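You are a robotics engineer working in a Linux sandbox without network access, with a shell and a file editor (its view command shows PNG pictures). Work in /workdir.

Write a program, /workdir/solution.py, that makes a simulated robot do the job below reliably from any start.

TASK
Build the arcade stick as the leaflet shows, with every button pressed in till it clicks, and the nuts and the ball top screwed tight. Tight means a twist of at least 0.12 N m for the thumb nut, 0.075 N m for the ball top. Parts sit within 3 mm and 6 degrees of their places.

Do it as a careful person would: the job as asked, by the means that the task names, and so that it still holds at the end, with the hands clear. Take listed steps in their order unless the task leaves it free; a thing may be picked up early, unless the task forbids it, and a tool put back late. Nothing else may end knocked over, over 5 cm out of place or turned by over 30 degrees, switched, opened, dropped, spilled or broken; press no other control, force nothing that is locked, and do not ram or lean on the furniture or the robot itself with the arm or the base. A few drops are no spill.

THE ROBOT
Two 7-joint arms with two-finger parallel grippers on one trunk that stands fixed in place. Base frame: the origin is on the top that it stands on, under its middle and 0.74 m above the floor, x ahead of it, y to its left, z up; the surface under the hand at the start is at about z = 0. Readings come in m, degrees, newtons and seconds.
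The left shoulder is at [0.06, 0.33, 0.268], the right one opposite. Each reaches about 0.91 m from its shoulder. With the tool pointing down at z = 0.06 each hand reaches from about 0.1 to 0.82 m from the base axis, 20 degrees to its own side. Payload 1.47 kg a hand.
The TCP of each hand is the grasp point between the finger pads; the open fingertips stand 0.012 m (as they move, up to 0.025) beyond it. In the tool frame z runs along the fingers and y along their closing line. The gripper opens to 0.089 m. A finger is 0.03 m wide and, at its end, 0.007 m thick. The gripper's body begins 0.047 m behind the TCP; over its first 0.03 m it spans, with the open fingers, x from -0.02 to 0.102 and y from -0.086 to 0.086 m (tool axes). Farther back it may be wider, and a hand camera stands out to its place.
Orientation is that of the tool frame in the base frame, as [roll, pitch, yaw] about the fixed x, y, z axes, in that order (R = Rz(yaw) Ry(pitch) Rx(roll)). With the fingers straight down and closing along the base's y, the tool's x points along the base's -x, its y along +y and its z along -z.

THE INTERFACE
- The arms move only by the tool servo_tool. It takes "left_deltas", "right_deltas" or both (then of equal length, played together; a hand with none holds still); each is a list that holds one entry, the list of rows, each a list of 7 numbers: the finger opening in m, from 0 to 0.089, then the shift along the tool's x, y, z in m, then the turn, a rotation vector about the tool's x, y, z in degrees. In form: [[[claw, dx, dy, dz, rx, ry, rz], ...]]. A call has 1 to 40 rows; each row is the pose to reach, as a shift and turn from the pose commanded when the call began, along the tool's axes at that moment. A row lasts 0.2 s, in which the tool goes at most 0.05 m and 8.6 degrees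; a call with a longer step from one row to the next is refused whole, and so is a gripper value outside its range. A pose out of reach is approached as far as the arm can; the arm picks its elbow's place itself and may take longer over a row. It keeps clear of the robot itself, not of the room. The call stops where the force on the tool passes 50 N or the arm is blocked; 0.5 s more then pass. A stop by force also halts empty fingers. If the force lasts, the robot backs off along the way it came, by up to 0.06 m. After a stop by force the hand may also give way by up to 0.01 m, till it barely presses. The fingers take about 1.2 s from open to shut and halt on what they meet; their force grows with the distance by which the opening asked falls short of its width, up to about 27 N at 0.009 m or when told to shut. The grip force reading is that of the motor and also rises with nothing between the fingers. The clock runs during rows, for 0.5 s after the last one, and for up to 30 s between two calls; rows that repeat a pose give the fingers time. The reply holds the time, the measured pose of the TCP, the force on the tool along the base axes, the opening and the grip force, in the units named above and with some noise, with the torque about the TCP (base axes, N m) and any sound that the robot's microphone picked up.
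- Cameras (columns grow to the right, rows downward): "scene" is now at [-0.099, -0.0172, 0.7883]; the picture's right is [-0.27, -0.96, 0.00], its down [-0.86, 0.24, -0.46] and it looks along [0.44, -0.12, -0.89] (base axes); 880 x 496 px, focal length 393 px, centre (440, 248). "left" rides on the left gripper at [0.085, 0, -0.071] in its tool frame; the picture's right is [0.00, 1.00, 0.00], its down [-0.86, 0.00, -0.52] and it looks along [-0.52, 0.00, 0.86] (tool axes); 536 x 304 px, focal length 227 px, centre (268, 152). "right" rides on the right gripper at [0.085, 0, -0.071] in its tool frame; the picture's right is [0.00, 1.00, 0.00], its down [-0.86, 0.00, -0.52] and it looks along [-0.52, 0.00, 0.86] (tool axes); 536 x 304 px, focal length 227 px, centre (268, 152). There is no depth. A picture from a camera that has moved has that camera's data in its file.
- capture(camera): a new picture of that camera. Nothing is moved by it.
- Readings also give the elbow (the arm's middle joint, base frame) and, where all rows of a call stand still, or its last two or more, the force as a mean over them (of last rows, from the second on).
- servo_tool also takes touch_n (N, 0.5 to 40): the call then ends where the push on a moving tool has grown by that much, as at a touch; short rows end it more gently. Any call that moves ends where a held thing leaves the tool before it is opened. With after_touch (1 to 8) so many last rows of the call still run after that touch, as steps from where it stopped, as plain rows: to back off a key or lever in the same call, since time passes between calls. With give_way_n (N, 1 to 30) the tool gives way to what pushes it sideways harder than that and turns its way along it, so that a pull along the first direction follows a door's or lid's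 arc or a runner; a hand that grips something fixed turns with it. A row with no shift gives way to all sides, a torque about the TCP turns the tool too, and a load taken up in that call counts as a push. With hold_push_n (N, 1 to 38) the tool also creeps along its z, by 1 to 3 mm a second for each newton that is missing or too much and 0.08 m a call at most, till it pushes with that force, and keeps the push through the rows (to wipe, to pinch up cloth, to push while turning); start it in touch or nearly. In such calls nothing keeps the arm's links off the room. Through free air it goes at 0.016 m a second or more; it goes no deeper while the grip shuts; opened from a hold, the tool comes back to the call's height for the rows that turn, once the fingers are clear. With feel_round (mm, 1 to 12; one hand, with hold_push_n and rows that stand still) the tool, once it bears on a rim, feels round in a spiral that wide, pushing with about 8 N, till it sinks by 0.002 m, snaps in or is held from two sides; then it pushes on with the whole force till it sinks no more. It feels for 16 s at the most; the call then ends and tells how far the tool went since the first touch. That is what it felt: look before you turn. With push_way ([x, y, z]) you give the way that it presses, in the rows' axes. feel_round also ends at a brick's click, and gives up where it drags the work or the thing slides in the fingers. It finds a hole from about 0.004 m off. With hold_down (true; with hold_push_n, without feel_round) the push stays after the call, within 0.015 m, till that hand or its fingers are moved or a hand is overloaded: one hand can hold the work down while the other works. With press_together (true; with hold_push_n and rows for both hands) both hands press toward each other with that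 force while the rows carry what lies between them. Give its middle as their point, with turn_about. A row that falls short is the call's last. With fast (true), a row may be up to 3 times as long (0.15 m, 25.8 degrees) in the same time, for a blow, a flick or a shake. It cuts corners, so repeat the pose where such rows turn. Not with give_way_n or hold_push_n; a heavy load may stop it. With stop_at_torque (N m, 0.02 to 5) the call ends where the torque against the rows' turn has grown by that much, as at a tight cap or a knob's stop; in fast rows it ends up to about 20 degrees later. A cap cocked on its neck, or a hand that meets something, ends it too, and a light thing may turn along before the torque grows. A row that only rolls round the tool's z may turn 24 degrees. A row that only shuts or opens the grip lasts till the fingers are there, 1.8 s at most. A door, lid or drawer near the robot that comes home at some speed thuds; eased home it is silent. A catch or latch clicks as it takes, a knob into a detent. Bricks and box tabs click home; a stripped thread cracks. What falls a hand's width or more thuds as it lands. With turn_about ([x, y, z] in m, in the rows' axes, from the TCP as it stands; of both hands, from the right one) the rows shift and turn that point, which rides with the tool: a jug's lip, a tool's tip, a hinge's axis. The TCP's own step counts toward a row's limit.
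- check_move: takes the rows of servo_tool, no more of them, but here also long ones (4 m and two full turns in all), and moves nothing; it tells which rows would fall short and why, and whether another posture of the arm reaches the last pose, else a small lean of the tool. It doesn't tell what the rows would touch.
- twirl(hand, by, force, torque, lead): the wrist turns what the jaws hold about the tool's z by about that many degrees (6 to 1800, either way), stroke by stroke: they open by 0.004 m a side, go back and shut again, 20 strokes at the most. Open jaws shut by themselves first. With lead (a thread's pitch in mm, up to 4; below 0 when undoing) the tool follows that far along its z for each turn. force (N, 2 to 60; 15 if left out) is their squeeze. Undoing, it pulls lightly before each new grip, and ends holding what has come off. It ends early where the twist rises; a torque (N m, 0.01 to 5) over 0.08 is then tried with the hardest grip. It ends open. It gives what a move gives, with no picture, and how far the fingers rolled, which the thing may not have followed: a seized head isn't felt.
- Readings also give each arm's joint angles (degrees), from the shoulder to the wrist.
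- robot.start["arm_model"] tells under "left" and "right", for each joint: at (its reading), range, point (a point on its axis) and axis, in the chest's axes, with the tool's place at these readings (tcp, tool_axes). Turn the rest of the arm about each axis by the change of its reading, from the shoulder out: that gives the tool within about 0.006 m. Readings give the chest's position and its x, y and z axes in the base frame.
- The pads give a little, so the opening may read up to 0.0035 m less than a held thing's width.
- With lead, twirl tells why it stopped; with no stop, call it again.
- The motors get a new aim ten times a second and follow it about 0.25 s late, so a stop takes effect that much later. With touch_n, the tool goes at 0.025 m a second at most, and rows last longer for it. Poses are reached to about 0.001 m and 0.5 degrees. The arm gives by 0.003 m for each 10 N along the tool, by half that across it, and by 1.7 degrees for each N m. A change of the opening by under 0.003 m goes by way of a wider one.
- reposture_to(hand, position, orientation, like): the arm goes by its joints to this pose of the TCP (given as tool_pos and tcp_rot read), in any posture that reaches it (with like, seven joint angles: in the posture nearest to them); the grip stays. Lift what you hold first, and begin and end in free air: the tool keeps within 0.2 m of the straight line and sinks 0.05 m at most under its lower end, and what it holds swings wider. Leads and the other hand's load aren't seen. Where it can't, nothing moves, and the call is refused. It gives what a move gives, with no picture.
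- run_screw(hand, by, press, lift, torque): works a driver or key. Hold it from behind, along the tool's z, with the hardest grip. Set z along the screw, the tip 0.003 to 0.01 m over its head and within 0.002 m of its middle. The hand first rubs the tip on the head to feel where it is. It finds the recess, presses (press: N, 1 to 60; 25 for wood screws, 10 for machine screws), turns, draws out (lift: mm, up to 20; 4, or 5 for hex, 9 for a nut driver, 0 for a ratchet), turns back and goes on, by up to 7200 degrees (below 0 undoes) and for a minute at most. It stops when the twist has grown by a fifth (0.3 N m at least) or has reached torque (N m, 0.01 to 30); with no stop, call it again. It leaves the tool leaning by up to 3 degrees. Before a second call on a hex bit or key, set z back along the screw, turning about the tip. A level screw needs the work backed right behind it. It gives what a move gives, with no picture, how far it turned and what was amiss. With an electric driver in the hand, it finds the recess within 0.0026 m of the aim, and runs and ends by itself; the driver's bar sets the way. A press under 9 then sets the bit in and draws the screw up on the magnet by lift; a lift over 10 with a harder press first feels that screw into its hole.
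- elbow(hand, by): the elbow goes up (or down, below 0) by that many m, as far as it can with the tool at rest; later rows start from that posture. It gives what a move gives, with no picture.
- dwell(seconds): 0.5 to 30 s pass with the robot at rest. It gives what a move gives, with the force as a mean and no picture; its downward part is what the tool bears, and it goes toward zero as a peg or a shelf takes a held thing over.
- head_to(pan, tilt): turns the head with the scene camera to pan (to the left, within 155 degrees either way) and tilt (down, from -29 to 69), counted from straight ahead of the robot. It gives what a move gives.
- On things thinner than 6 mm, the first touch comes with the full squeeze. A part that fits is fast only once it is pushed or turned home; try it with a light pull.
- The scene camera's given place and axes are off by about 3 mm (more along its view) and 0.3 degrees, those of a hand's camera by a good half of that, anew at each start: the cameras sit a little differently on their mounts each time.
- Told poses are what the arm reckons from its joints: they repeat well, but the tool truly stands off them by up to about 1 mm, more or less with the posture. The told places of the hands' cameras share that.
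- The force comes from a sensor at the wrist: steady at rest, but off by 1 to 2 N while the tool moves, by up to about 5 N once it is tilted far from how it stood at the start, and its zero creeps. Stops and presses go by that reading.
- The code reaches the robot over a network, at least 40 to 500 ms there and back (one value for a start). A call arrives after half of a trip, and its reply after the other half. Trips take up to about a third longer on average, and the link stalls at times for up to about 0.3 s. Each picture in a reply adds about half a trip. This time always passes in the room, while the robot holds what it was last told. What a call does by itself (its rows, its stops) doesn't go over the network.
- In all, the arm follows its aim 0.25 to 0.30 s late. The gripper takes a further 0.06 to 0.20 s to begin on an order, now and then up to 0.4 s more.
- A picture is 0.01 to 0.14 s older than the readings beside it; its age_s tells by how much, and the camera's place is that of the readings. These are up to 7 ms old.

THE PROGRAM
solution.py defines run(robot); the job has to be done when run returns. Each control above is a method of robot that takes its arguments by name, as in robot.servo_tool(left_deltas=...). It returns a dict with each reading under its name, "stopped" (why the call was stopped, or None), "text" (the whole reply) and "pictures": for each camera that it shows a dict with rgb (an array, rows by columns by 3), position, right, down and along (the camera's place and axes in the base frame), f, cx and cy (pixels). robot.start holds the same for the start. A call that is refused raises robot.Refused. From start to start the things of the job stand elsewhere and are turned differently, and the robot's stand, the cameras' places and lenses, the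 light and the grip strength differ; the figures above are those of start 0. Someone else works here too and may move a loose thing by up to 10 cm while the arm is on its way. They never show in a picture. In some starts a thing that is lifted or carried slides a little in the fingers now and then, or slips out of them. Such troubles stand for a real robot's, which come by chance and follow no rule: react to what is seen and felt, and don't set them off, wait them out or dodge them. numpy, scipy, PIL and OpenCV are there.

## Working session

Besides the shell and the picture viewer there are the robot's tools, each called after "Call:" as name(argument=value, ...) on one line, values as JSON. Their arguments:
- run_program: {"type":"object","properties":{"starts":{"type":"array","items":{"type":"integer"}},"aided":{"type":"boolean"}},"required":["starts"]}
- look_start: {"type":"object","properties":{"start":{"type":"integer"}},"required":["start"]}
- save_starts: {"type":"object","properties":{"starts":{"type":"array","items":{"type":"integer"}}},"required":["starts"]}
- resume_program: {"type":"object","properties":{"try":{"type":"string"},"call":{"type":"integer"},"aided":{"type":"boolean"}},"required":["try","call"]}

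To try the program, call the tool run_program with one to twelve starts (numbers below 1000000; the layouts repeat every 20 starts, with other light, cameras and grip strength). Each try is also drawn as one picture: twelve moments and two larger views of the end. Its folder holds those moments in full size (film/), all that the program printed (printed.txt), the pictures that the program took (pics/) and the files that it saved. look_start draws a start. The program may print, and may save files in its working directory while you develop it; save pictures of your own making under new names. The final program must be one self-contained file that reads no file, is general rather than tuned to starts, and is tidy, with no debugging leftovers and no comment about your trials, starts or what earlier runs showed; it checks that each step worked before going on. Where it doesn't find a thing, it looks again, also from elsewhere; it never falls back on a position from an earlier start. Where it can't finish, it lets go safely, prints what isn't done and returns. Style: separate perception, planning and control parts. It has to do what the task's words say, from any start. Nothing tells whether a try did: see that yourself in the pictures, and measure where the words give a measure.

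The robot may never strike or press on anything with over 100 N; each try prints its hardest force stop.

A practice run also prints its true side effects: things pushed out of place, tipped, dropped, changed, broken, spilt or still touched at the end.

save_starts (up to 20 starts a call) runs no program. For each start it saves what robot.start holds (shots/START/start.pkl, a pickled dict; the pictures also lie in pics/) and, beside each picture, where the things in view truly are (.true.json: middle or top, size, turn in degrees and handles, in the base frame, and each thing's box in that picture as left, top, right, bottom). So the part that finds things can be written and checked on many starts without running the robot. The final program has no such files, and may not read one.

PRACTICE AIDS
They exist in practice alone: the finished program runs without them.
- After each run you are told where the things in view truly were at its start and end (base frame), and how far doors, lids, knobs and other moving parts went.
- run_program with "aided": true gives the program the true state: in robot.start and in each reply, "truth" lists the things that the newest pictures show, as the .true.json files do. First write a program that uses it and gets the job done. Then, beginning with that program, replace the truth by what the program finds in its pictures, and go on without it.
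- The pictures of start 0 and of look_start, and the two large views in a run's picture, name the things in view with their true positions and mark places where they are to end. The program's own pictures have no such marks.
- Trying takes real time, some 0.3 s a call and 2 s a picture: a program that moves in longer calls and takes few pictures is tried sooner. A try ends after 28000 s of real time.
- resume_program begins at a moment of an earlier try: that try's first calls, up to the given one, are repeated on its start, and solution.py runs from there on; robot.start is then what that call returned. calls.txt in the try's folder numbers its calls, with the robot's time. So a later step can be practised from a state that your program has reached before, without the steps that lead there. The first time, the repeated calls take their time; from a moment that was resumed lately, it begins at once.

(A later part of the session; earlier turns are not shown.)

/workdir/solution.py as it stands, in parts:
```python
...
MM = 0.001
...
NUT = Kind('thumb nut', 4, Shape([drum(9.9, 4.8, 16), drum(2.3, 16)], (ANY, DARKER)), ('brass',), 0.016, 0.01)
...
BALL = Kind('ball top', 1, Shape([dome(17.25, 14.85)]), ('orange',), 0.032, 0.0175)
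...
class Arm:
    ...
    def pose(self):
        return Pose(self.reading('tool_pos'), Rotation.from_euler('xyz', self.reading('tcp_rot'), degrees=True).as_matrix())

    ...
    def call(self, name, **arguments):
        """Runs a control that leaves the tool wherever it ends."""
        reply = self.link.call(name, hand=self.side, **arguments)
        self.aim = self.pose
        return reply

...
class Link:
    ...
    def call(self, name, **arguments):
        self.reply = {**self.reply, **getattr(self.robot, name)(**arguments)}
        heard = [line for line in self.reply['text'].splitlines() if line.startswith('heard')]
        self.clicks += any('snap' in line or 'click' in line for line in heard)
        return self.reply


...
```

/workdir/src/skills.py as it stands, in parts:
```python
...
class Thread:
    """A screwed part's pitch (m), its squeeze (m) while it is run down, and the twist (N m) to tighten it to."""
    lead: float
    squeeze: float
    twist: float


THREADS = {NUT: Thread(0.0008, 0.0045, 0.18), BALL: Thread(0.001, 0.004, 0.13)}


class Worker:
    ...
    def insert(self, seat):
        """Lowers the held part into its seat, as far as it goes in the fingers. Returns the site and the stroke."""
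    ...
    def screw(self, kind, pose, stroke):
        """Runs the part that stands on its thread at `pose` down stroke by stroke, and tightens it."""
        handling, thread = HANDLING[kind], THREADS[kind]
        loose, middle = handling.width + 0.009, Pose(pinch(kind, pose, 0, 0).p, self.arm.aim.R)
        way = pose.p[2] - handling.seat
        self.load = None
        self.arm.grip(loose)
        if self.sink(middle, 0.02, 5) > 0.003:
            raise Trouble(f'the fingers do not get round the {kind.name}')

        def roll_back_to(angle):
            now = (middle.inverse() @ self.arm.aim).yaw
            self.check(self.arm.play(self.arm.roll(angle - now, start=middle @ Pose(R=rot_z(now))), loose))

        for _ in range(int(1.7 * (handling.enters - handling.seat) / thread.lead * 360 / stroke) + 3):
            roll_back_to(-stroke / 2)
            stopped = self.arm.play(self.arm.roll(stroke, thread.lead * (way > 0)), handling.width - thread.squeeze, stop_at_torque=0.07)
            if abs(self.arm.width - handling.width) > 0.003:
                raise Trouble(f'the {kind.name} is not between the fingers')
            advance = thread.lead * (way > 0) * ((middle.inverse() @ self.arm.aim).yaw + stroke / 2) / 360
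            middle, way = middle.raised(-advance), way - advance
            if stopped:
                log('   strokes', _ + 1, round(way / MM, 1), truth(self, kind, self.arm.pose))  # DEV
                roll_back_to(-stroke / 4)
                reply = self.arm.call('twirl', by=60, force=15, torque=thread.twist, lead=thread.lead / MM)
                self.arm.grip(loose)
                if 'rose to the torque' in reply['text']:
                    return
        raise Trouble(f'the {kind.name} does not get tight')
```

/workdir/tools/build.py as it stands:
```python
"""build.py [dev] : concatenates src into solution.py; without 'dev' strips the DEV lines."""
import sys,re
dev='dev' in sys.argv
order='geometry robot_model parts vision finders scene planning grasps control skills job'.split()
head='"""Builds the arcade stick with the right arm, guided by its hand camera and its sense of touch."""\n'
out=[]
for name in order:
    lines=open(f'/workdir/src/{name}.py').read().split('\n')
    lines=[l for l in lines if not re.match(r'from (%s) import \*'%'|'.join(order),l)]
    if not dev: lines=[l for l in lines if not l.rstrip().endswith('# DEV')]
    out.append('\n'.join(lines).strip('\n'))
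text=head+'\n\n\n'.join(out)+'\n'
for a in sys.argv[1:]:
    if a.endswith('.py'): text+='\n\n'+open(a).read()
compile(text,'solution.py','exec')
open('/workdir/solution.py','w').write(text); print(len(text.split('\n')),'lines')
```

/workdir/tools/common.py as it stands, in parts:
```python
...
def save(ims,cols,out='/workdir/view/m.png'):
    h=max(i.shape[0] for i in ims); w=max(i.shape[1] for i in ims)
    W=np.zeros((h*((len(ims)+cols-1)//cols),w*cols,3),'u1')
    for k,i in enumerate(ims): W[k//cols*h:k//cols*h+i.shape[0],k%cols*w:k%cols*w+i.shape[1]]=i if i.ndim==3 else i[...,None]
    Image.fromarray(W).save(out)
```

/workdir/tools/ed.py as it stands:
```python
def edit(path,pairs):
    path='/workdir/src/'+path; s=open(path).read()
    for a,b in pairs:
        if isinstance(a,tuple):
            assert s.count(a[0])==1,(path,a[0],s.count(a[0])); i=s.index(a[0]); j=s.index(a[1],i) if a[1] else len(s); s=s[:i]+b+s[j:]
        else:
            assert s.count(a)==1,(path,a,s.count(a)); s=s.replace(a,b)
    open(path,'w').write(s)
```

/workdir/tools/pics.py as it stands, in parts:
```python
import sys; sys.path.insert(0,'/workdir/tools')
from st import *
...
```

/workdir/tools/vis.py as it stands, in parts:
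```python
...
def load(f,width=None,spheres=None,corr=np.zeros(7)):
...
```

```bash
cd /workdir && cat > /tmp/w/e.py <<'EOF'
import sys; sys.path.insert(0,'/workdir/tools')
from ed import edit
edit('skills.py',[('''    """A screwed part's pitch (m), its squeeze (m) while it is run down, and the twist (N m) to tighten it to."""
    lead: float
    squeeze: float
    twist: float
''','''    """A screwed part's pitch (m), its squeeze (m) while it is run down, and the twist (N m) to tighten it to.

    Where the fingers keep slipping short of that twist, `least_twist` will do.
    """
    lead: float
    squeeze: float
    twist: float
    least_twist: float
'''),
('''THREADS = {NUT: Thread(0.0008, 0.0045, 0.18), BALL: Thread(0.001, 0.004, 0.13)}''',
 '''THREADS = {NUT: Thread(0.0008, 0.0045, 0.18, 0.145), BALL: Thread(0.001, 0.004, 0.13, 0.1)}'''),
('''        way = pose.p[2] - handling.seat
''','''        way, slips = pose.p[2] - handling.seat, 0
'''),
('''                reply = self.arm.call('twirl', by=60, force=15, torque=thread.twist, lead=thread.lead / MM)
''','''                twist = thread.twist if slips < 4 else thread.least_twist
                reply = self.arm.call('twirl', by=60, force=27 if slips else 15, torque=twist, lead=thread.lead / MM)
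'''),
('''                if 'rose to the torque' in reply['text']:
                    return
''','''                if 'rose to the torque' in reply['text']:
                    return
                slips += int(way < 0.001)
''')])
EOF
python3 /tmp/w/e.py && python3 tools/build.py && python3 tools/lint.py && diff backup/solution_053.py solution.py; python3 -c "import ast;ast.parse(open('solution.py').read())" && cp solution.py backup/solution_056.py
```

```text
2559 lines
2374             print('The arcade stick is built.')
2377             print(f'Stopped because {trouble}. Not done: {left}.')
2554             print(f'The hand could not withdraw: {trouble}.')
1915c1915,1918
<     """A screwed part's pitch (m), its squeeze (m) while it is run down, and the twist (N m) to tighten it to."""
---
>     """A screwed part's pitch (m), its squeeze (m) while it is run down, and the twist (N m) to tighten it to.
> 
>     Where the fingers keep slipping short of that twist, `least_twist` will do.
>     """
1918a1922
>     least_twist: float
1921c1925
< THREADS = {NUT: Thread(0.0008, 0.0045, 0.18), BALL: Thread(0.001, 0.004, 0.13)}
---
> THREADS = {NUT: Thread(0.0008, 0.0045, 0.18, 0.145), BALL: Thread(0.001, 0.004, 0.13, 0.1)}
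2310c2314
<         way = pose.p[2] - handling.seat
---
>         way, slips = pose.p[2] - handling.seat, 0
2329c2333,2334
<                 reply = self.arm.call('twirl', by=60, force=15, torque=thread.twist, lead=thread.lead / MM)
---
>                 twist = thread.twist if slips < 4 else thread.least_twist
>                 reply = self.arm.call('twirl', by=60, force=27 if slips else 15, torque=twist, lead=thread.lead / MM)
2332a2338
>                 slips += int(way < 0.001)
```

Call:
run_program(starts=[175,176,177,178,179,180,181,182,183,184,185,186])

```text
start 175: the program ran to its end; ended at 1114 s after 639 calls; force stops 0; side effects: none; picture: runs/056_start175/film.png
truly, at the start (base frame, m): encoder board middle [0.419, -0.258, 0.006], turned 86.0 degrees; lever unit middle [0.474, -0.413, 0.042], turned -40.0 degrees; control panel middle [0.198, -0.164, 0.014], turned -6.0 degrees; shaft sleeve middle [0.155, -0.317, 0.019], turned 142.0 degrees; dust washer middle [0.365, -0.075, 0.011], turned 53.0 degrees; thumb nut middle [0.374, -0.346, 0.008], turned 63.0 degrees; thumb nut middle [0.432, -0.588, 0.008], turned -107.0 degrees; thumb nut middle [0.423, -0.637, 0.008], turned -21.0 degrees; thumb nut middle [0.496, -0.691, 0.008], turned -57.0 degrees; orange button middle [0.311, -0.588, 0.014], turned 167.0 degrees; orange button middle [0.396, -0.522, 0.014], turned 117.0 degrees; orange button middle [0.223, -0.728, 0.014], turned 57.0 degrees; teal button middle [0.329, -0.68, 0.014], turned 4.0 degrees; teal button middle [0.446, -0.75, 0.014], turned 39.0 degrees; teal button middle [0.485, -0.613, 0.014], turned 0.0 degrees; white button middle [0.024, -0.486, 0.014], turned 27.0 degrees
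truly, at the end (base frame, m): encoder board middle [0.296, -0.418, 0.019], turned -90.0 degrees; lever unit middle [0.259, -0.321, 0.05], turned 1.0 degrees; control panel middle [0.266, -0.378, 0.05], turned -89.0 degrees; shaft sleeve middle [0.258, -0.321, 0.061], turned 25.0 degrees; dust washer middle [0.258, -0.321, 0.052], turned 40.0 degrees; thumb nut middle [0.202, -0.282, 0.059], turned -23.0 degrees; thumb nut middle [0.204, -0.478, 0.059], turned -163.0 degrees; thumb nut middle [0.328, -0.28, 0.059], turned -179.0 degrees; thumb nut middle [0.33, -0.476, 0.059], turned -64.0 degrees; orange button middle [0.235, -0.457, 0.045], turned 172.0 degrees; orange button middle [0.238, -0.419, 0.045], turned 57.0 degrees; orange button middle [0.23, -0.381, 0.045], turned 13.0 degrees; teal button middle [0.273, -0.456, 0.045], turned 35.0 degrees; teal button middle [0.268, -0.38, 0.045], turned 27.0 degrees; teal button middle [0.276, -0.418, 0.045], turned 58.0 degrees; white button middle [0.316, -0.403, 0.045], turned -106.0 degrees
The arcade stick is built.

start 176: the program ran to its end; ended at 1172 s after 679 calls; force stops 0; side effects: none; picture: runs/056_start176/film.png
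truly, at the start (base frame, m): encoder board middle [0.417, -0.174, 0.006], turned -91.0 degrees; lever unit middle [0.492, -0.154, 0.042], turned -2.0 degrees; control panel middle [0.253, -0.026, 0.014], turned -14.0 degrees; shaft sleeve middle [0.201, -0.453, 0.019], turned -121.0 degrees; dust washer middle [0.444, -0.031, 0.011], turned 121.0 degrees; thumb nut middle [0.408, -0.434, 0.008], turned 15.0 degrees; thumb nut middle [0.426, -0.337, 0.008], turned 112.0 degrees; thumb nut middle [0.4, -0.259, 0.008], turned 109.0 degrees; thumb nut middle [0.314, -0.471, 0.008], turned -78.0 degrees; orange button middle [0.38, -0.532, 0.014], turned -171.0 degrees; orange button middle [0.14, -0.175, 0.014], turned -88.0 degrees; orange button middle [0.242, -0.622, 0.014], turned -141.0 degrees; teal button middle [0.328, -0.662, 0.014], turned 23.0 degrees; teal button middle [0.432, -0.629, 0.014], turned -94.0 degrees; teal button middle [0.473, -0.572, 0.014], turned -86.0 degrees; white button middle [0.158, -0.514, 0.014], turned -27.0 degrees
truly, at the end (base frame, m): encoder board middle [0.295, -0.319, 0.019], turned -90.0 degrees; lever unit middle [0.258, -0.222, 0.05], turned 1.0 degrees; control panel middle [0.265, -0.28, 0.05], turned -90.0 degrees; shaft sleeve middle [0.259, -0.222, 0.061], turned -164.0 degrees; dust washer middle [0.259, -0.221, 0.052], turned 91.0 degrees; thumb nut middle [0.201, -0.182, 0.059], turned 63.0 degrees; thumb nut middle [0.202, -0.378, 0.059], turned 29.0 degrees; thumb nut middle [0.328, -0.378, 0.059], turned 49.0 degrees; thumb nut middle [0.327, -0.182, 0.059], turned 174.0 degrees; orange button middle [0.233, -0.358, 0.045], turned 116.0 degrees; orange button middle [0.229, -0.282, 0.045], turned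 -102.0 degrees; orange button middle [0.237, -0.32, 0.045], turned -174.0 degrees; teal button middle [0.275, -0.32, 0.045], turned 79.0 degrees; teal button middle [0.271, -0.358, 0.045], turned -42.0 degrees; teal button middle [0.267, -0.282, 0.045], turned -28.0 degrees; white button middle [0.315, -0.272, 0.045], turned 50.0 degrees
The arcade stick is built.

start 177: the program ran to its end; ended at 1236 s after 645 calls; force stops 0; side effects: none; picture: runs/056_start177/film.png
truly, at the start (base frame, m): encoder board middle [0.5, -0.068, 0.006], turned -98.0 degrees; lever unit middle [0.421, -0.123, 0.042], turned -87.0 degrees; control panel middle [0.2, 0.097, 0.014], turned -7.0 degrees; shaft sleeve middle [0.494, -0.279, 0.019], turned -22.0 degrees; dust washer middle [0.372, 0.058, 0.011], turned 122.0 degrees; thumb nut middle [0.395, 0.142, 0.008], turned -140.0 degrees; thumb nut middle [0.499, -0.21, 0.008], turned 125.0 degrees; thumb nut middle [0.356, -0.393, 0.008], turned 99.0 degrees; thumb nut middle [0.413, -0.431, 0.008], turned -43.0 degrees; orange button middle [0.094, -0.178, 0.014], turned -153.0 degrees; orange button middle [0.426, -0.351, 0.014], turned 106.0 degrees; orange button middle [0.188, -0.353, 0.014], turned 141.0 degrees; teal button middle [0.491, -0.401, 0.014], turned 31.0 degrees; teal button middle [0.311, -0.444, 0.014], turned 28.0 degrees; teal button middle [0.331, -0.532, 0.014], turned -96.0 degrees; white button middle [0.31, -0.383, 0.014], turned 152.0 degrees
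truly, at the end (base frame, m): encoder board middle [0.295, -0.219, 0.019], turned -91.0 degrees; lever unit middle [0.259, -0.121, 0.05], turned -89.0 degrees; control panel middle [0.265, -0.179, 0.05], turned -91.0 degrees; shaft sleeve middle [0.259, -0.121, 0.061], turned -178.0 degrees; dust washer middle [0.26, -0.12, 0.052], turned 106.0 degrees; thumb nut middle [0.329, -0.082, 0.059], turned 155.0 degrees; thumb nut middle [0.327, -0.278, 0.059], turned 20.0 degrees; thumb nut middle [0.203, -0.081, 0.059], turned 152.0 degrees; thumb nut middle [0.201, -0.277, 0.059], turned -35.0 degrees; orange button middle [0.232, -0.256, 0.045], turned 145.0 degrees; orange button middle [0.229, -0.18, 0.045], turned 61.0 degrees; orange button middle [0.237, -0.218, 0.045], turned 170.0 degrees; teal button middle [0.267, -0.181, 0.045], turned 79.0 degrees; teal button middle [0.275, -0.219, 0.045], turned 76.0 degrees; teal button middle [0.27, -0.257, 0.045], turned -20.0 degrees; white button middle [0.315, -0.204, 0.045], turned -154.0 degrees
The arcade stick is built.

start 178: the program ran to its end; ended at 1221 s after 715 calls; force stops 0; side effects: none; picture: runs/056_start178/film.png
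truly, at the start (base frame, m): encoder board middle [0.42, -0.245, 0.006], turned 76.0 degrees; lever unit middle [0.443, -0.155, 0.042], turned -72.0 degrees; control panel middle [0.232, -0.064, 0.014], turned 5.0 degrees; shaft sleeve middle [0.321, -0.525, 0.019], turned 1.0 degrees; dust washer middle [0.442, -0.027, 0.011], turned 63.0 degrees; thumb nut middle [0.132, -0.189, 0.008], turned 8.0 degrees; thumb nut middle [0.418, -0.424, 0.008], turned 67.0 degrees; thumb nut middle [0.492, -0.356, 0.008], turned 144.0 degrees; thumb nut middle [0.106, -0.516, 0.008], turned 171.0 degrees; orange button middle [0.391, -0.352, 0.014], turned 153.0 degrees; orange button middle [0.187, -0.568, 0.014], turned 142.0 degrees; orange button middle [0.402, -0.575, 0.014], turned 9.0 degrees; teal button middle [0.04, -0.639, 0.014], turned 159.0 degrees; teal button middle [0.221, -0.455, 0.014], turned 179.0 degrees; teal button middle [0.25, -0.529, 0.014], turned 159.0 degrees; white button middle [0.365, -0.473, 0.014], turned -147.0 degrees
truly, at the end (base frame, m): encoder board middle [0.295, -0.32, 0.019], turned -90.0 degrees; lever unit middle [0.258, -0.222, 0.05], turned -88.0 degrees; control panel middle [0.264, -0.28, 0.05], turned -90.0 degrees; shaft sleeve middle [0.258, -0.222, 0.061], turned -148.0 degrees; dust washer middle [0.258, -0.221, 0.052], turned 31.0 degrees; thumb nut middle [0.201, -0.182, 0.059], turned -15.0 degrees; thumb nut middle [0.328, -0.378, 0.059], turned 54.0 degrees; thumb nut middle [0.327, -0.182, 0.059], turned -6.0 degrees; thumb nut middle [0.202, -0.378, 0.059], turned 169.0 degrees; orange button middle [0.233, -0.358, 0.045], turned 61.0 degrees; orange button middle [0.236, -0.32, 0.045], turned 127.0 degrees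; orange button middle [0.228, -0.282, 0.045], turned -64.0 degrees; teal button middle [0.274, -0.32, 0.045], turned -123.0 degrees; teal button middle [0.271, -0.358, 0.045], turned -57.0 degrees; teal button middle [0.266, -0.282, 0.045], turned -155.0 degrees; white button middle [0.314, -0.272, 0.045], turned -48.0 degrees
The arcade stick is built.

start 179: the program ran to its end; ended at 1357 s after 796 calls; force stops 0; side effects: none; picture: runs/056_start179/film.png
truly, at the start (base frame, m): encoder board middle [0.408, -0.062, 0.006], turned -75.0 degrees; lever unit middle [0.439, 0.048, 0.042], turned -158.0 degrees; control panel middle [0.231, 0.168, 0.014], turned -27.0 degrees; shaft sleeve middle [0.367, 0.015, 0.019], turned 13.0 degrees; dust washer middle [0.527, 0.083, 0.011], turned 105.0 degrees; thumb nut middle [0.416, -0.446, 0.008], turned -42.0 degrees; thumb nut middle [0.417, -0.175, 0.008], turned -85.0 degrees; thumb nut middle [0.3, -0.338, 0.008], turned -58.0 degrees; thumb nut middle [0.319, -0.222, 0.008], turned 158.0 degrees; orange button middle [0.021, -0.168, 0.014], turned -110.0 degrees; orange button middle [0.103, -0.069, 0.014], turned 55.0 degrees; teal button middle [0.269, -0.425, 0.014], turned -138.0 degrees; teal button middle [0.35, -0.282, 0.014], turned -153.0 degrees; white button middle [0.486, -0.271, 0.014], turned 158.0 degrees; white button middle [0.493, -0.09, 0.014], turned -56.0 degrees; white button middle [0.141, -0.284, 0.014], turned -73.0 degrees
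truly, at the end (base frame, m): encoder board middle [0.296, -0.119, 0.019], turned -89.0 degrees; lever unit middle [0.259, -0.022, 0.05], turned -178.0 degrees; control panel middle [0.266, -0.08, 0.05], turned -89.0 degrees; shaft sleeve middle [0.258, -0.022, 0.061], turned 31.0 degrees; dust washer middle [0.258, -0.022, 0.052], turned 151.0 degrees; thumb nut middle [0.327, 0.019, 0.059], turned -26.0 degrees; thumb nut middle [0.204, -0.179, 0.059], turned -92.0 degrees; thumb nut middle [0.201, 0.017, 0.059], turned 10.0 degrees; thumb nut middle [0.33, -0.177, 0.059], turned 87.0 degrees; orange button middle [0.23, -0.082, 0.045], turned -139.0 degrees; orange button middle [0.239, -0.12, 0.045], turned -139.0 degrees; orange button middle [0.235, -0.158, 0.045], turned -167.0 degrees; teal button middle [0.277, -0.12, 0.045], turned -88.0 degrees; teal button middle [0.273, -0.158, 0.045], turned 28.0 degrees; teal button middle [0.268, -0.082, 0.045], turned -108.0 degrees; white button middle [0.316, -0.071, 0.045], turned -93.0 degrees
The arcade stick is built.

start 180: the program ran to its end; ended at 1413 s after 631 calls; force stops 0; side effects: none; picture: runs/056_start180/film.png
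truly, at the start (base frame, m): encoder board middle [0.477, 0.233, 0.006], turned 29.0 degrees; lever unit middle [0.443, -0.051, 0.042], turned 17.0 degrees; control panel middle [0.283, 0.132, 0.014], turned 3.0 degrees; shaft sleeve middle [0.459, 0.007, 0.019], turned 106.0 degrees; dust washer middle [0.46, 0.071, 0.011], turned 83.0 degrees; thumb nut middle [0.379, -0.039, 0.008], turned -54.0 degrees; thumb nut middle [0.072, -0.153, 0.008], turned 117.0 degrees; thumb nut middle [0.458, -0.175, 0.008], turned -7.0 degrees; thumb nut middle [0.447, -0.38, 0.008], turned 82.0 degrees; orange button middle [0.405, -0.194, 0.014], turned -50.0 degrees; orange button middle [0.339, -0.37, 0.014], turned 128.0 degrees; teal button middle [0.317, -0.244, 0.014], turned -13.0 degrees; teal button middle [0.117, -0.216, 0.014], turned -158.0 degrees; teal button middle [0.218, -0.304, 0.014], turned 118.0 degrees; white button middle [0.149, -0.055, 0.014], turned 134.0 degrees; white button middle [0.26, -0.235, 0.014], turned -132.0 degrees
truly, at the end (base frame, m): encoder board middle [0.296, -0.12, 0.019], turned -90.0 degrees; lever unit middle [0.26, -0.022, 0.05], turned 0.0 degrees; control panel middle [0.265, -0.08, 0.05], turned -91.0 degrees; shaft sleeve middle [0.26, -0.022, 0.061], turned 166.0 degrees; dust washer middle [0.261, -0.022, 0.052], turned 97.0 degrees; thumb nut middle [0.203, 0.018, 0.059], turned -54.0 degrees; thumb nut middle [0.202, -0.178, 0.059], turned 107.0 degrees; thumb nut middle [0.329, 0.017, 0.059], turned -81.0 degrees; thumb nut middle [0.328, -0.179, 0.059], turned 37.0 degrees; orange button middle [0.237, -0.12, 0.045], turned -131.0 degrees; orange button middle [0.229, -0.082, 0.045], turned -127.0 degrees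; orange button middle [0.233, -0.158, 0.045], turned 157.0 degrees; teal button middle [0.271, -0.159, 0.045], turned 3.0 degrees; teal button middle [0.275, -0.121, 0.045], turned -160.0 degrees; teal button middle [0.267, -0.082, 0.045], turned 161.0 degrees; white button middle [0.315, -0.139, 0.045], turned 48.0 degrees
The arcade stick is built.

start 181: the program ran to its end; ended at 1167 s after 672 calls; force stops 0; side effects: none; picture: runs/056_start181/film.png
truly, at the start (base frame, m): encoder board middle [0.432, -0.2, 0.006], turned 61.0 degrees; lever unit middle [0.427, 0.138, 0.042], turned -168.0 degrees; control panel middle [0.196, 0.063, 0.014], turned -19.0 degrees; shaft sleeve middle [0.471, -0.406, 0.019], turned -159.0 degrees; dust washer middle [0.396, 0.054, 0.011], turned 78.0 degrees; thumb nut middle [0.124, -0.189, 0.008], turned 146.0 degrees; thumb nut middle [0.457, -0.346, 0.008], turned -113.0 degrees; thumb nut middle [0.475, -0.095, 0.008], turned -113.0 degrees; thumb nut middle [0.411, -0.44, 0.008], turned -129.0 degrees; orange button middle [0.45, -0.522, 0.014], turned 123.0 degrees; teal button middle [0.324, -0.525, 0.014], turned 25.0 degrees; teal button middle [0.322, -0.428, 0.014], turned -156.0 degrees; white button middle [0.414, -0.035, 0.014], turned -7.0 degrees; white button middle [0.224, -0.344, 0.014], turned 153.0 degrees; ball top middle [0.393, -0.3, 0.016], turned -176.0 degrees; washer stand middle [0.396, 0.054, 0.008], turned 78.0 degrees
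truly, at the end (base frame, m): encoder board middle [0.295, -0.22, 0.019], turned -90.0 degrees; lever unit middle [0.259, -0.122, 0.05], turned -179.0 degrees; control panel middle [0.265, -0.179, 0.05], turned -90.0 degrees; shaft sleeve middle [0.259, -0.122, 0.061], turned 54.0 degrees; dust washer middle [0.259, -0.121, 0.052], turned 63.0 degrees; thumb nut middle [0.328, -0.082, 0.059], turned 96.0 degrees; thumb nut middle [0.202, -0.082, 0.059], turned -49.0 degrees; thumb nut middle [0.328, -0.278, 0.059], turned -160.0 degrees; thumb nut middle [0.202, -0.278, 0.059], turned -139.0 degrees; orange button middle [0.234, -0.257, 0.045], turned 177.0 degrees; orange button middle [0.237, -0.219, 0.045], turned -40.0 degrees; orange button middle [0.229, -0.181, 0.045], turned 77.0 degrees; teal button middle [0.275, -0.219, 0.045], turned 70.0 degrees; teal button middle [0.272, -0.257, 0.045], turned -100.0 degrees; teal button middle [0.267, -0.181, 0.045], turned -78.0 degrees; white button middle [0.315, -0.171, 0.045], turned -54.0 degrees
The arcade stick is built.

start 182: the program ran to its end; ended at 1265 s after 640 calls; force stops 0; side effects: none; picture: runs/056_start182/film.png
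truly, at the start (base frame, m): encoder board middle [0.478, -0.355, 0.006], turned 58.0 degrees; lever unit middle [0.419, -0.246, 0.042], turned -180.0 degrees; control panel middle [0.224, -0.145, 0.014], turned 2.0 degrees; shaft sleeve middle [0.501, -0.682, 0.019], turned -95.0 degrees; dust washer middle [0.399, -0.172, 0.011], turned 83.0 degrees; thumb nut middle [0.422, -0.488, 0.008], turned -49.0 degrees; thumb nut middle [0.409, -0.577, 0.008], turned -176.0 degrees; thumb nut middle [0.409, -0.725, 0.008], turned 112.0 degrees; thumb nut middle [0.463, -0.461, 0.008], turned 11.0 degrees; orange button middle [0.323, -0.719, 0.014], turned 92.0 degrees; orange button middle [0.291, -0.629, 0.014], turned -143.0 degrees; orange button middle [0.202, -0.723, 0.014], turned 25.0 degrees; teal button middle [0.2, -0.642, 0.014], turned -86.0 degrees; teal button middle [0.007, -0.629, 0.014], turned -70.0 degrees; teal button middle [0.124, -0.677, 0.014], turned 138.0 degrees; white button middle [0.155, -0.272, 0.014], turned 99.0 degrees
truly, at the end (base frame, m): encoder board middle [0.295, -0.42, 0.019], turned -89.0 degrees; lever unit middle [0.259, -0.322, 0.05], turned -179.0 degrees; control panel middle [0.266, -0.38, 0.05], turned -90.0 degrees; shaft sleeve middle [0.26, -0.322, 0.061], turned -24.0 degrees; dust washer middle [0.26, -0.322, 0.052], turned 100.0 degrees; thumb nut middle [0.328, -0.282, 0.059], turned 171.0 degrees; thumb nut middle [0.202, -0.282, 0.059], turned 92.0 degrees; thumb nut middle [0.328, -0.478, 0.059], turned 61.0 degrees; thumb nut middle [0.202, -0.478, 0.059], turned -59.0 degrees; orange button middle [0.238, -0.42, 0.045], turned 138.0 degrees; orange button middle [0.23, -0.382, 0.045], turned 124.0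 degrees; orange button middle [0.234, -0.458, 0.045], turned 12.0 degrees; teal button middle [0.276, -0.42, 0.045], turned -40.0 degrees; teal button middle [0.268, -0.382, 0.045], turned 18.0 degrees; teal button middle [0.272, -0.458, 0.045], turned -176.0 degrees; white button middle [0.316, -0.405, 0.045], turned 141.0 degrees
The arcade stick is built.

start 183: the program ran to its end; ended at 1674 s after 928 calls; force stops 0; side effects: none; picture: runs/056_start183/film.png
truly, at the start (base frame, m): encoder board middle [0.476, -0.484, 0.006], turned 146.0 degrees; lever unit middle [0.393, -0.189, 0.042], turned 95.0 degrees; control panel middle [0.196, -0.105, 0.014], turned -26.0 degrees; shaft sleeve middle [0.232, -0.704, 0.019], turned -100.0 degrees; dust washer middle [0.475, -0.206, 0.011], turned 125.0 degrees; thumb nut middle [0.326, -0.601, 0.008], turned -17.0 degrees; thumb nut middle [0.406, -0.413, 0.008], turned -163.0 degrees; thumb nut middle [0.384, -0.465, 0.008], turned 54.0 degrees; thumb nut middle [0.016, -0.507, 0.008], turned -133.0 degrees; orange button middle [0.285, -0.546, 0.014], turned -106.0 degrees; orange button middle [0.099, -0.468, 0.014], turned 179.0 degrees; orange button middle [0.379, -0.705, 0.014], turned -37.0 degrees; teal button middle [0.495, -0.598, 0.014], turned -172.0 degrees; teal button middle [0.268, -0.609, 0.014], turned -132.0 degrees; teal button middle [0.212, -0.749, 0.014], turned 90.0 degrees; white button middle [0.042, -0.711, 0.014], turned -85.0 degrees
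truly, at the end (base frame, m): 
Stopped because a step makes no headway. Not done: shaft sleeve, dust washer, ball top.

start 184: the program ran to its end; ended at 1068 s after 631 calls; force stops 0; side effects: none; picture: runs/056_start184/film.png
truly, at the start (base frame, m): encoder board middle [0.4, 0.024, 0.006], turned -28.0 degrees; lever unit middle [0.411, -0.181, 0.042], turned -137.0 degrees; control panel middle [0.178, -0.057, 0.014], turned -5.0 degrees; shaft sleeve middle [0.423, -0.48, 0.019], turned 9.0 degrees; dust washer middle [0.502, -0.126, 0.011], turned 98.0 degrees; thumb nut middle [0.337, -0.436, 0.008], turned 177.0 degrees; thumb nut middle [0.264, -0.511, 0.008], turned -162.0 degrees; thumb nut middle [0.045, -0.493, 0.008], turned 20.0 degrees; thumb nut middle [0.282, -0.426, 0.008], turned 119.0 degrees; orange button middle [0.506, -0.361, 0.014], turned 178.0 degrees; orange button middle [0.194, -0.503, 0.014], turned -121.0 degrees; orange button middle [0.343, -0.647, 0.014], turned 130.0 degrees; teal button middle [0.483, -0.493, 0.014], turned -56.0 degrees; teal button middle [0.537, -0.584, 0.014], turned 57.0 degrees; teal button middle [0.13, -0.584, 0.014], turned 164.0 degrees; white button middle [0.197, -0.593, 0.014], turned -140.0 degrees
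truly, at the end (base frame, m): encoder board middle [0.295, -0.319, 0.019], turned -90.0 degrees; lever unit middle [0.259, -0.222, 0.05], turned -89.0 degrees; control panel middle [0.265, -0.279, 0.05], turned -89.0 degrees; shaft sleeve middle [0.259, -0.222, 0.061], turned -139.0 degrees; dust washer middle [0.259, -0.221, 0.052], turned 98.0 degrees; thumb nut middle [0.202, -0.182, 0.059], turned -99.0 degrees; thumb nut middle [0.328, -0.181, 0.059], turned 89.0 degrees; thumb nut middle [0.328, -0.377, 0.059], turned 91.0 degrees; thumb nut middle [0.202, -0.378, 0.059], turned 37.0 degrees; orange button middle [0.229, -0.282, 0.045], turned 74.0 degrees; orange button middle [0.234, -0.358, 0.045], turned 152.0 degrees; orange button middle [0.238, -0.32, 0.045], turned 165.0 degrees; teal button middle [0.276, -0.319, 0.045], turned 18.0 degrees; teal button middle [0.272, -0.357, 0.045], turned 75.0 degrees; teal button middle [0.267, -0.281, 0.045], turned -139.0 degrees; white button middle [0.315, -0.271, 0.045], turned -77.0 degrees
The arcade stick is built.

start 185: the program ran to its end; ended at 1107 s after 640 calls; force stops 0; side effects: none; picture: runs/056_start185/film.png
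truly, at the start (base frame, m): encoder board middle [0.375, -0.043, 0.006], turned 65.0 degrees; lever unit middle [0.412, -0.153, 0.042], turned -31.0 degrees; control panel middle [0.203, -0.06, 0.014], turned -6.0 degrees; shaft sleeve middle [0.43, -0.375, 0.019], turned -179.0 degrees; dust washer middle [0.495, -0.052, 0.011], turned 103.0 degrees; thumb nut middle [0.49, -0.354, 0.008], turned -51.0 degrees; thumb nut middle [0.356, -0.43, 0.008], turned -87.0 degrees; thumb nut middle [0.391, -0.232, 0.008], turned -12.0 degrees; thumb nut middle [0.382, -0.595, 0.008], turned 157.0 degrees; orange button middle [0.288, -0.656, 0.014], turned 5.0 degrees; orange button middle [0.12, -0.577, 0.014], turned 162.0 degrees; orange button middle [0.471, -0.471, 0.014], turned -77.0 degrees; teal button middle [0.3, -0.513, 0.014], turned -64.0 degrees; teal button middle [0.162, -0.473, 0.014], turned -18.0 degrees; teal button middle [0.454, -0.289, 0.014], turned -144.0 degrees; white button middle [0.382, -0.481, 0.014], turned 28.0 degrees
truly, at the end (base frame, m): encoder board middle [0.296, -0.32, 0.019], turned -90.0 degrees; lever unit middle [0.259, -0.222, 0.05], turned 2.0 degrees; control panel middle [0.266, -0.279, 0.05], turned -89.0 degrees; shaft sleeve middle [0.259, -0.222, 0.061], turned -101.0 degrees; dust washer middle [0.26, -0.222, 0.052], turned 119.0 degrees; thumb nut middle [0.328, -0.181, 0.059], turned 164.0 degrees; thumb nut middle [0.202, -0.182, 0.059], turned -84.0 degrees; thumb nut middle [0.204, -0.378, 0.059], turned -64.0 degrees; thumb nut middle [0.33, -0.377, 0.059], turned 146.0 degrees; orange button middle [0.239, -0.32, 0.045], turned -17.0 degrees; orange button middle [0.23, -0.282, 0.045], turned 122.0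 degrees; orange button middle [0.235, -0.358, 0.045], turned -169.0 degrees; teal button middle [0.273, -0.357, 0.045], turned -16.0 degrees; teal button middle [0.277, -0.319, 0.045], turned 117.0 degrees; teal button middle [0.268, -0.281, 0.045], turned -131.0 degrees; white button middle [0.316, -0.304, 0.045], turned 13.0 degrees
The arcade stick is built.

start 186: the program ran to its end; ended at 1201 s after 660 calls; force stops 0; side effects: none; picture: runs/056_start186/film.png
truly, at the start (base frame, m): encoder board middle [0.458, -0.38, 0.006], turned -108.0 degrees; lever unit middle [0.494, -0.285, 0.042], turned -118.0 degrees; control panel middle [0.246, -0.114, 0.014], turned -6.0 degrees; shaft sleeve middle [0.424, -0.304, 0.019], turned 137.0 degrees; dust washer middle [0.444, -0.144, 0.011], turned 86.0 degrees; thumb nut middle [0.18, -0.574, 0.008], turned 58.0 degrees; thumb nut middle [0.468, -0.634, 0.008], turned -30.0 degrees; thumb nut middle [0.493, -0.589, 0.008], turned 112.0 degrees; thumb nut middle [0.398, -0.618, 0.008], turned 158.0 degrees; orange button middle [0.358, -0.697, 0.014], turned 29.0 degrees; orange button middle [0.273, -0.595, 0.014], turned 14.0 degrees; orange button middle [0.477, -0.5, 0.014], turned -143.0 degrees; teal button middle [0.329, -0.577, 0.014], turned 3.0 degrees; teal button middle [0.246, -0.674, 0.014], turned 60.0 degrees; teal button middle [0.139, -0.463, 0.014], turned 60.0 degrees; white button middle [0.226, -0.739, 0.014], turned 155.0 degrees
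truly, at the end (base frame, m): encoder board middle [0.295, -0.42, 0.019], turned -90.0 degrees; lever unit middle [0.259, -0.321, 0.05], turned 1.0 degrees; control panel middle [0.266, -0.379, 0.05], turned -90.0 degrees; shaft sleeve middle [0.259, -0.322, 0.061], turned -176.0 degrees; dust washer middle [0.259, -0.321, 0.052], turned 112.0 degrees; thumb nut middle [0.202, -0.282, 0.059], turned -22.0 degrees; thumb nut middle [0.203, -0.478, 0.059], turned -58.0 degrees; thumb nut middle [0.329, -0.477, 0.059], turned 127.0 degrees; thumb nut middle [0.328, -0.281, 0.059], turned 37.0 degrees; orange button middle [0.239, -0.419, 0.045], turned -18.0 degrees; orange button middle [0.235, -0.457, 0.045], turned 33.0 degrees; orange button middle [0.23, -0.381, 0.045], turned 86.0 degrees; teal button middle [0.273, -0.457, 0.045], turned 34.0 degrees; teal button middle [0.277, -0.419, 0.045], turned 138.0 degrees; teal button middle [0.268, -0.381, 0.045], turned 153.0 degrees; white button middle [0.317, -0.437, 0.045], turned -145.0 degrees
The arcade stick is built.
```

```bash
cd /workdir; cmp solution.py backup/solution_056.py && echo same; for d in runs/056*; do echo -n "${d: -3}:twirl=$(grep -c twirl $d/calls.txt) "; done; echo; python3 - <<'EOF'
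import glob,os,json
from PIL import Image,ImageDraw
key=lambda f:int(os.path.basename(f).split('_')[0])
runs=sorted(glob.glob('/workdir/runs/056_*'))
W,H=536,304
sheet=Image.new('RGB',(W*3,H*4))
for k,r in enumerate(runs):
    f=sorted(glob.glob(r+'/pics/*_right.png'),key=key)[-1]
    im=Image.open(f).convert('RGB'); ImageDraw.Draw(im).text((4,4),r[-3:],fill='yellow'); sheet.paste(im,(W*(k%3),H*(k//3)))
sheet.save('/workdir/view/end056.png')
r='/workdir/runs/056_start183'
fs=sorted(glob.glob(r+'/pics/*_right.png'),key=key)
caps=[l.split() for l in open(r+'/calls.txt') if 'capture' in l]
fs=fs[len(fs)-len(caps):]
for k,(c,f) in enumerate(zip(caps,fs)):
    if float(c[1])>950: print(k,c[0],c[1],json.load(open(f[:-3]+'json'))['position'],end=' | ')
EOF
```

```text
same
175:twirl=6 176:twirl=11 177:twirl=6 178:twirl=6 179:twirl=6 180:twirl=5 181:twirl=5 182:twirl=5 183:twirl=4 184:twirl=5 185:twirl=5 186:twirl=5 
57 493 957.9 [0.2571, -0.3121, 0.2407] | 58 504 972.5 [0.2554, -0.3119, 0.194] | 59 509 979.1 [0.1034, -0.6496, 0.2054] | 60 516 990.0 [0.2938, -0.3227, 0.2408] | 61 527 1004.8 [0.293, -0.3231, 0.1947] | 62 532 1011.6 [0.5085, -0.6586, 0.2053] | 63 539 1022.8 [0.2951, -0.3568, 0.2405] | 64 550 1037.2 [0.2947, -0.3556, 0.194] | 65 555 1045.2 [0.2922, -0.6431, 0.211] | 66 564 1062.4 [0.2831, -0.4044, 0.2464] | 67 568 1069.5 [0.3861, -0.391, 0.2778] | 68 571 1075.3 [0.4504, -0.3288, 0.2255] | 69 574 1080.6 [0.349, -0.43, 0.2253] | 70 577 1087.2 [0.3488, -0.2274, 0.2254] | 71 581 1094.5 [0.497, -0.3224, 0.1713] | 72 590 1108.9 [0.4276, -0.308, 0.2778] | 73 593 1114.7 [0.4409, -0.3682, 0.1866] | 74 596 1120.0 [0.3404, -0.2665, 0.1863] | 75 599 1126.8 [0.3399, -0.4692, 0.1861] | 76 603 1133.2 [0.3886, -0.3796, 0.1879] | 77 606 1138.4 [0.427, -0.2409, 0.1879] | 78 609 1143.3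 [0.2877, -0.204, 0.1877] | 79 613 1149.4 [0.4274, -0.3883, 0.2891] | 80 616 1155.3 [0.4255, -0.3001, 0.186] | 81 619 1160.7 [0.3885, -0.4389, 0.1857] | 82 622 1165.7 [0.2499, -0.4022, 0.1857] | 83 626 1171.9 [0.2405, -0.4484, 0.176] | 84 629 1177.3 [0.3794, -0.4859, 0.1763] | 85 632 1182.3 [0.4165, -0.3463, 0.1762] | 86 636 1189.0 [0.2665, -0.2281, 0.2887] | 87 639 1195.8 [0.3104, -0.232, 0.2368] | 88 642 1200.8 [0.3469, -0.3712, 0.2364] | 89 645 1205.5 [0.2084, -0.4084, 0.2368] | 90 648 1210.8 [0.2434, -0.2645, 0.1875] | 91 651 1215.7 [0.3453, -0.1627, 0.1871] | 92 654 1220.4 [0.2436, -0.0611, 0.1871] | 93 659 1227.3 [0.2796, -0.0849, 0.1953] | 94 668 1243.0 [0.2523, -0.1411, 0.2889] | 95 671 1249.1 [0.3548, -0.2843, 0.1495] | 96 674 1253.5 [0.3076, -0.1577, 0.1495] | 97 677 1260.6 [0.1744, -0.2338, 0.1957] | 98 681 1267.7 [0.3061, 0.1213, 0.1844] | 99 684 1272.5 [0.4073, 0.0202, 0.1841] | 100 687 1276.6 [0.3059, -0.0816, 0.1839] | 101 692 1284.3 [0.3435, 0.0806, 0.2364] | 102 699 1295.6 [0.3426, 0.023, 0.2891] | 103 702 1301.0 [0.3924, -0.0476, 0.1871] | 104 705 1305.8 [0.4297, 0.092, 0.186] | 105 708 1310.4 [0.2904, 0.1287, 0.1869] | 106 712 1315.4 [0.288, 0.1989, 0.1724] | 107 715 1319.9 [0.4266, 0.1622, 0.1728] | 108 718 1324.4 [0.3899, 0.0231, 0.1724] | 109 722 1330.8 [0.4223, -0.0576, 0.2891] | 110 725 1336.5 [0.3974, -0.0465, 0.1899] | 111 728 1341.4 [0.3601, 0.0926, 0.1889] | 112 731 1346.1 [0.2215, 0.0553, 0.1889] | 113 736 1355.1 [0.3456, -0.023, 0.2323] | 114 743 1366.2 [0.3415, 0.0393, 0.2892] | 115 746 1371.0 [0.2113, 0.0691, 0.1725] | 116 749 1375.7 [0.3127, 0.1715, 0.1722] | 117 752 1380.1 [0.4152, 0.07, 0.1725] | 118 756 1385.2 [0.4127, 0.0961, 0.1747] | 119 759 1389.9 [0.3111, -0.0058, 0.1743] | 120 762 1396.2 [0.3112, 0.1983, 0.1737] | 121 766 1403.6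 [0.4228, -0.0409, 0.2894] | 122 769 1408.9 [0.3744, 0.0533, 0.1747] | 123 772 1413.6 [0.2723, 0.1561, 0.1738] | 124 775 1418.2 [0.1699, 0.0537, 0.1738] | 125 779 1424.0 [0.2616, 0.1195, 0.2888] | 126 782 1428.7 [0.2915, 0.0585, 0.1742] | 127 785 1433.3 [0.393, 0.1601, 0.1732] | 128 788 1437.8 [0.4951, 0.0576, 0.1732] | 129 793 1447.3 [0.4029, -0.0734, 0.1456] | 130 802 1462.9 [0.3983, 0.0906, 0.2888] | 131 805 1467.6 [0.4269, 0.0253, 0.1734] | 132 808 1472.2 [0.3901, 0.1637, 0.1732] | 133 811 1476.8 [0.2513, 0.1266, 0.1731] | 134 816 1487.0 [0.345, -0.072, 0.131] | 135 823 1498.6 [0.346, 0.0908, 0.2888] | 136 826 1503.3 [0.4388, 0.0855, 0.1732] | 137 829 1507.9 [0.337, 0.188, 0.1736] | 138 832 1512.5 [0.2355, 0.0858, 0.1734] | 139 836 1517.6 [0.2374, 0.1359, 0.1863] | 140 839 1522.2 [0.3389, 0.2371, 0.187] | 141 842 1526.6 [0.4408, 0.1356, 0.1863] | 142 846 1532.0 [0.4263, 0.0112, 0.289] | 143 849 1536.9 [0.3465, 0.17, 0.278] | 144 852 1542.0 [0.4198, 0.0199, 0.1877] | 145 855 1546.7 [0.3831, 0.159, 0.1873] | 146 858 1551.2 [0.2443, 0.1211, 0.187] | 147 862 1557.7 [0.1737, 0.1346, 0.176] | 148 865 1562.5 [0.3133, 0.0975, 0.1758] | 149 868 1567.1 [0.2755, -0.0412, 0.1759] | 150 873 1576.0 [0.3513, -0.1335, 0.2888] | 151 877 1583.6 [0.3195, -0.3958, 0.2375] | 152 880 1588.5 [0.3568, -0.2568, 0.2373] | 153 883 1593.3 [0.2174, -0.2194, 0.2376] | 154 886 1598.6 [0.1184, -0.0011, 0.1877] | 155 889 1603.4 [0.2204, 0.1006, 0.1872] | 156 892 1608.1 [0.3218, -0.0011, 0.1882] | 157 897 1616.2 [0.4311, -0.3686, 0.2768] | 158 901 1625.8 [0.4619, -0.3816, 0.1753] | 159 904 1632.7 [0.3606, -0.557, 0.1746] | 160 907 1637.5 [0.4997, -0.5204, 0.1749] | 161 912 1647.4 [0.4604, -0.4506, 0.2342] | 162 919 1665.9 [0.539, -0.2562, 0.1304] | 
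```

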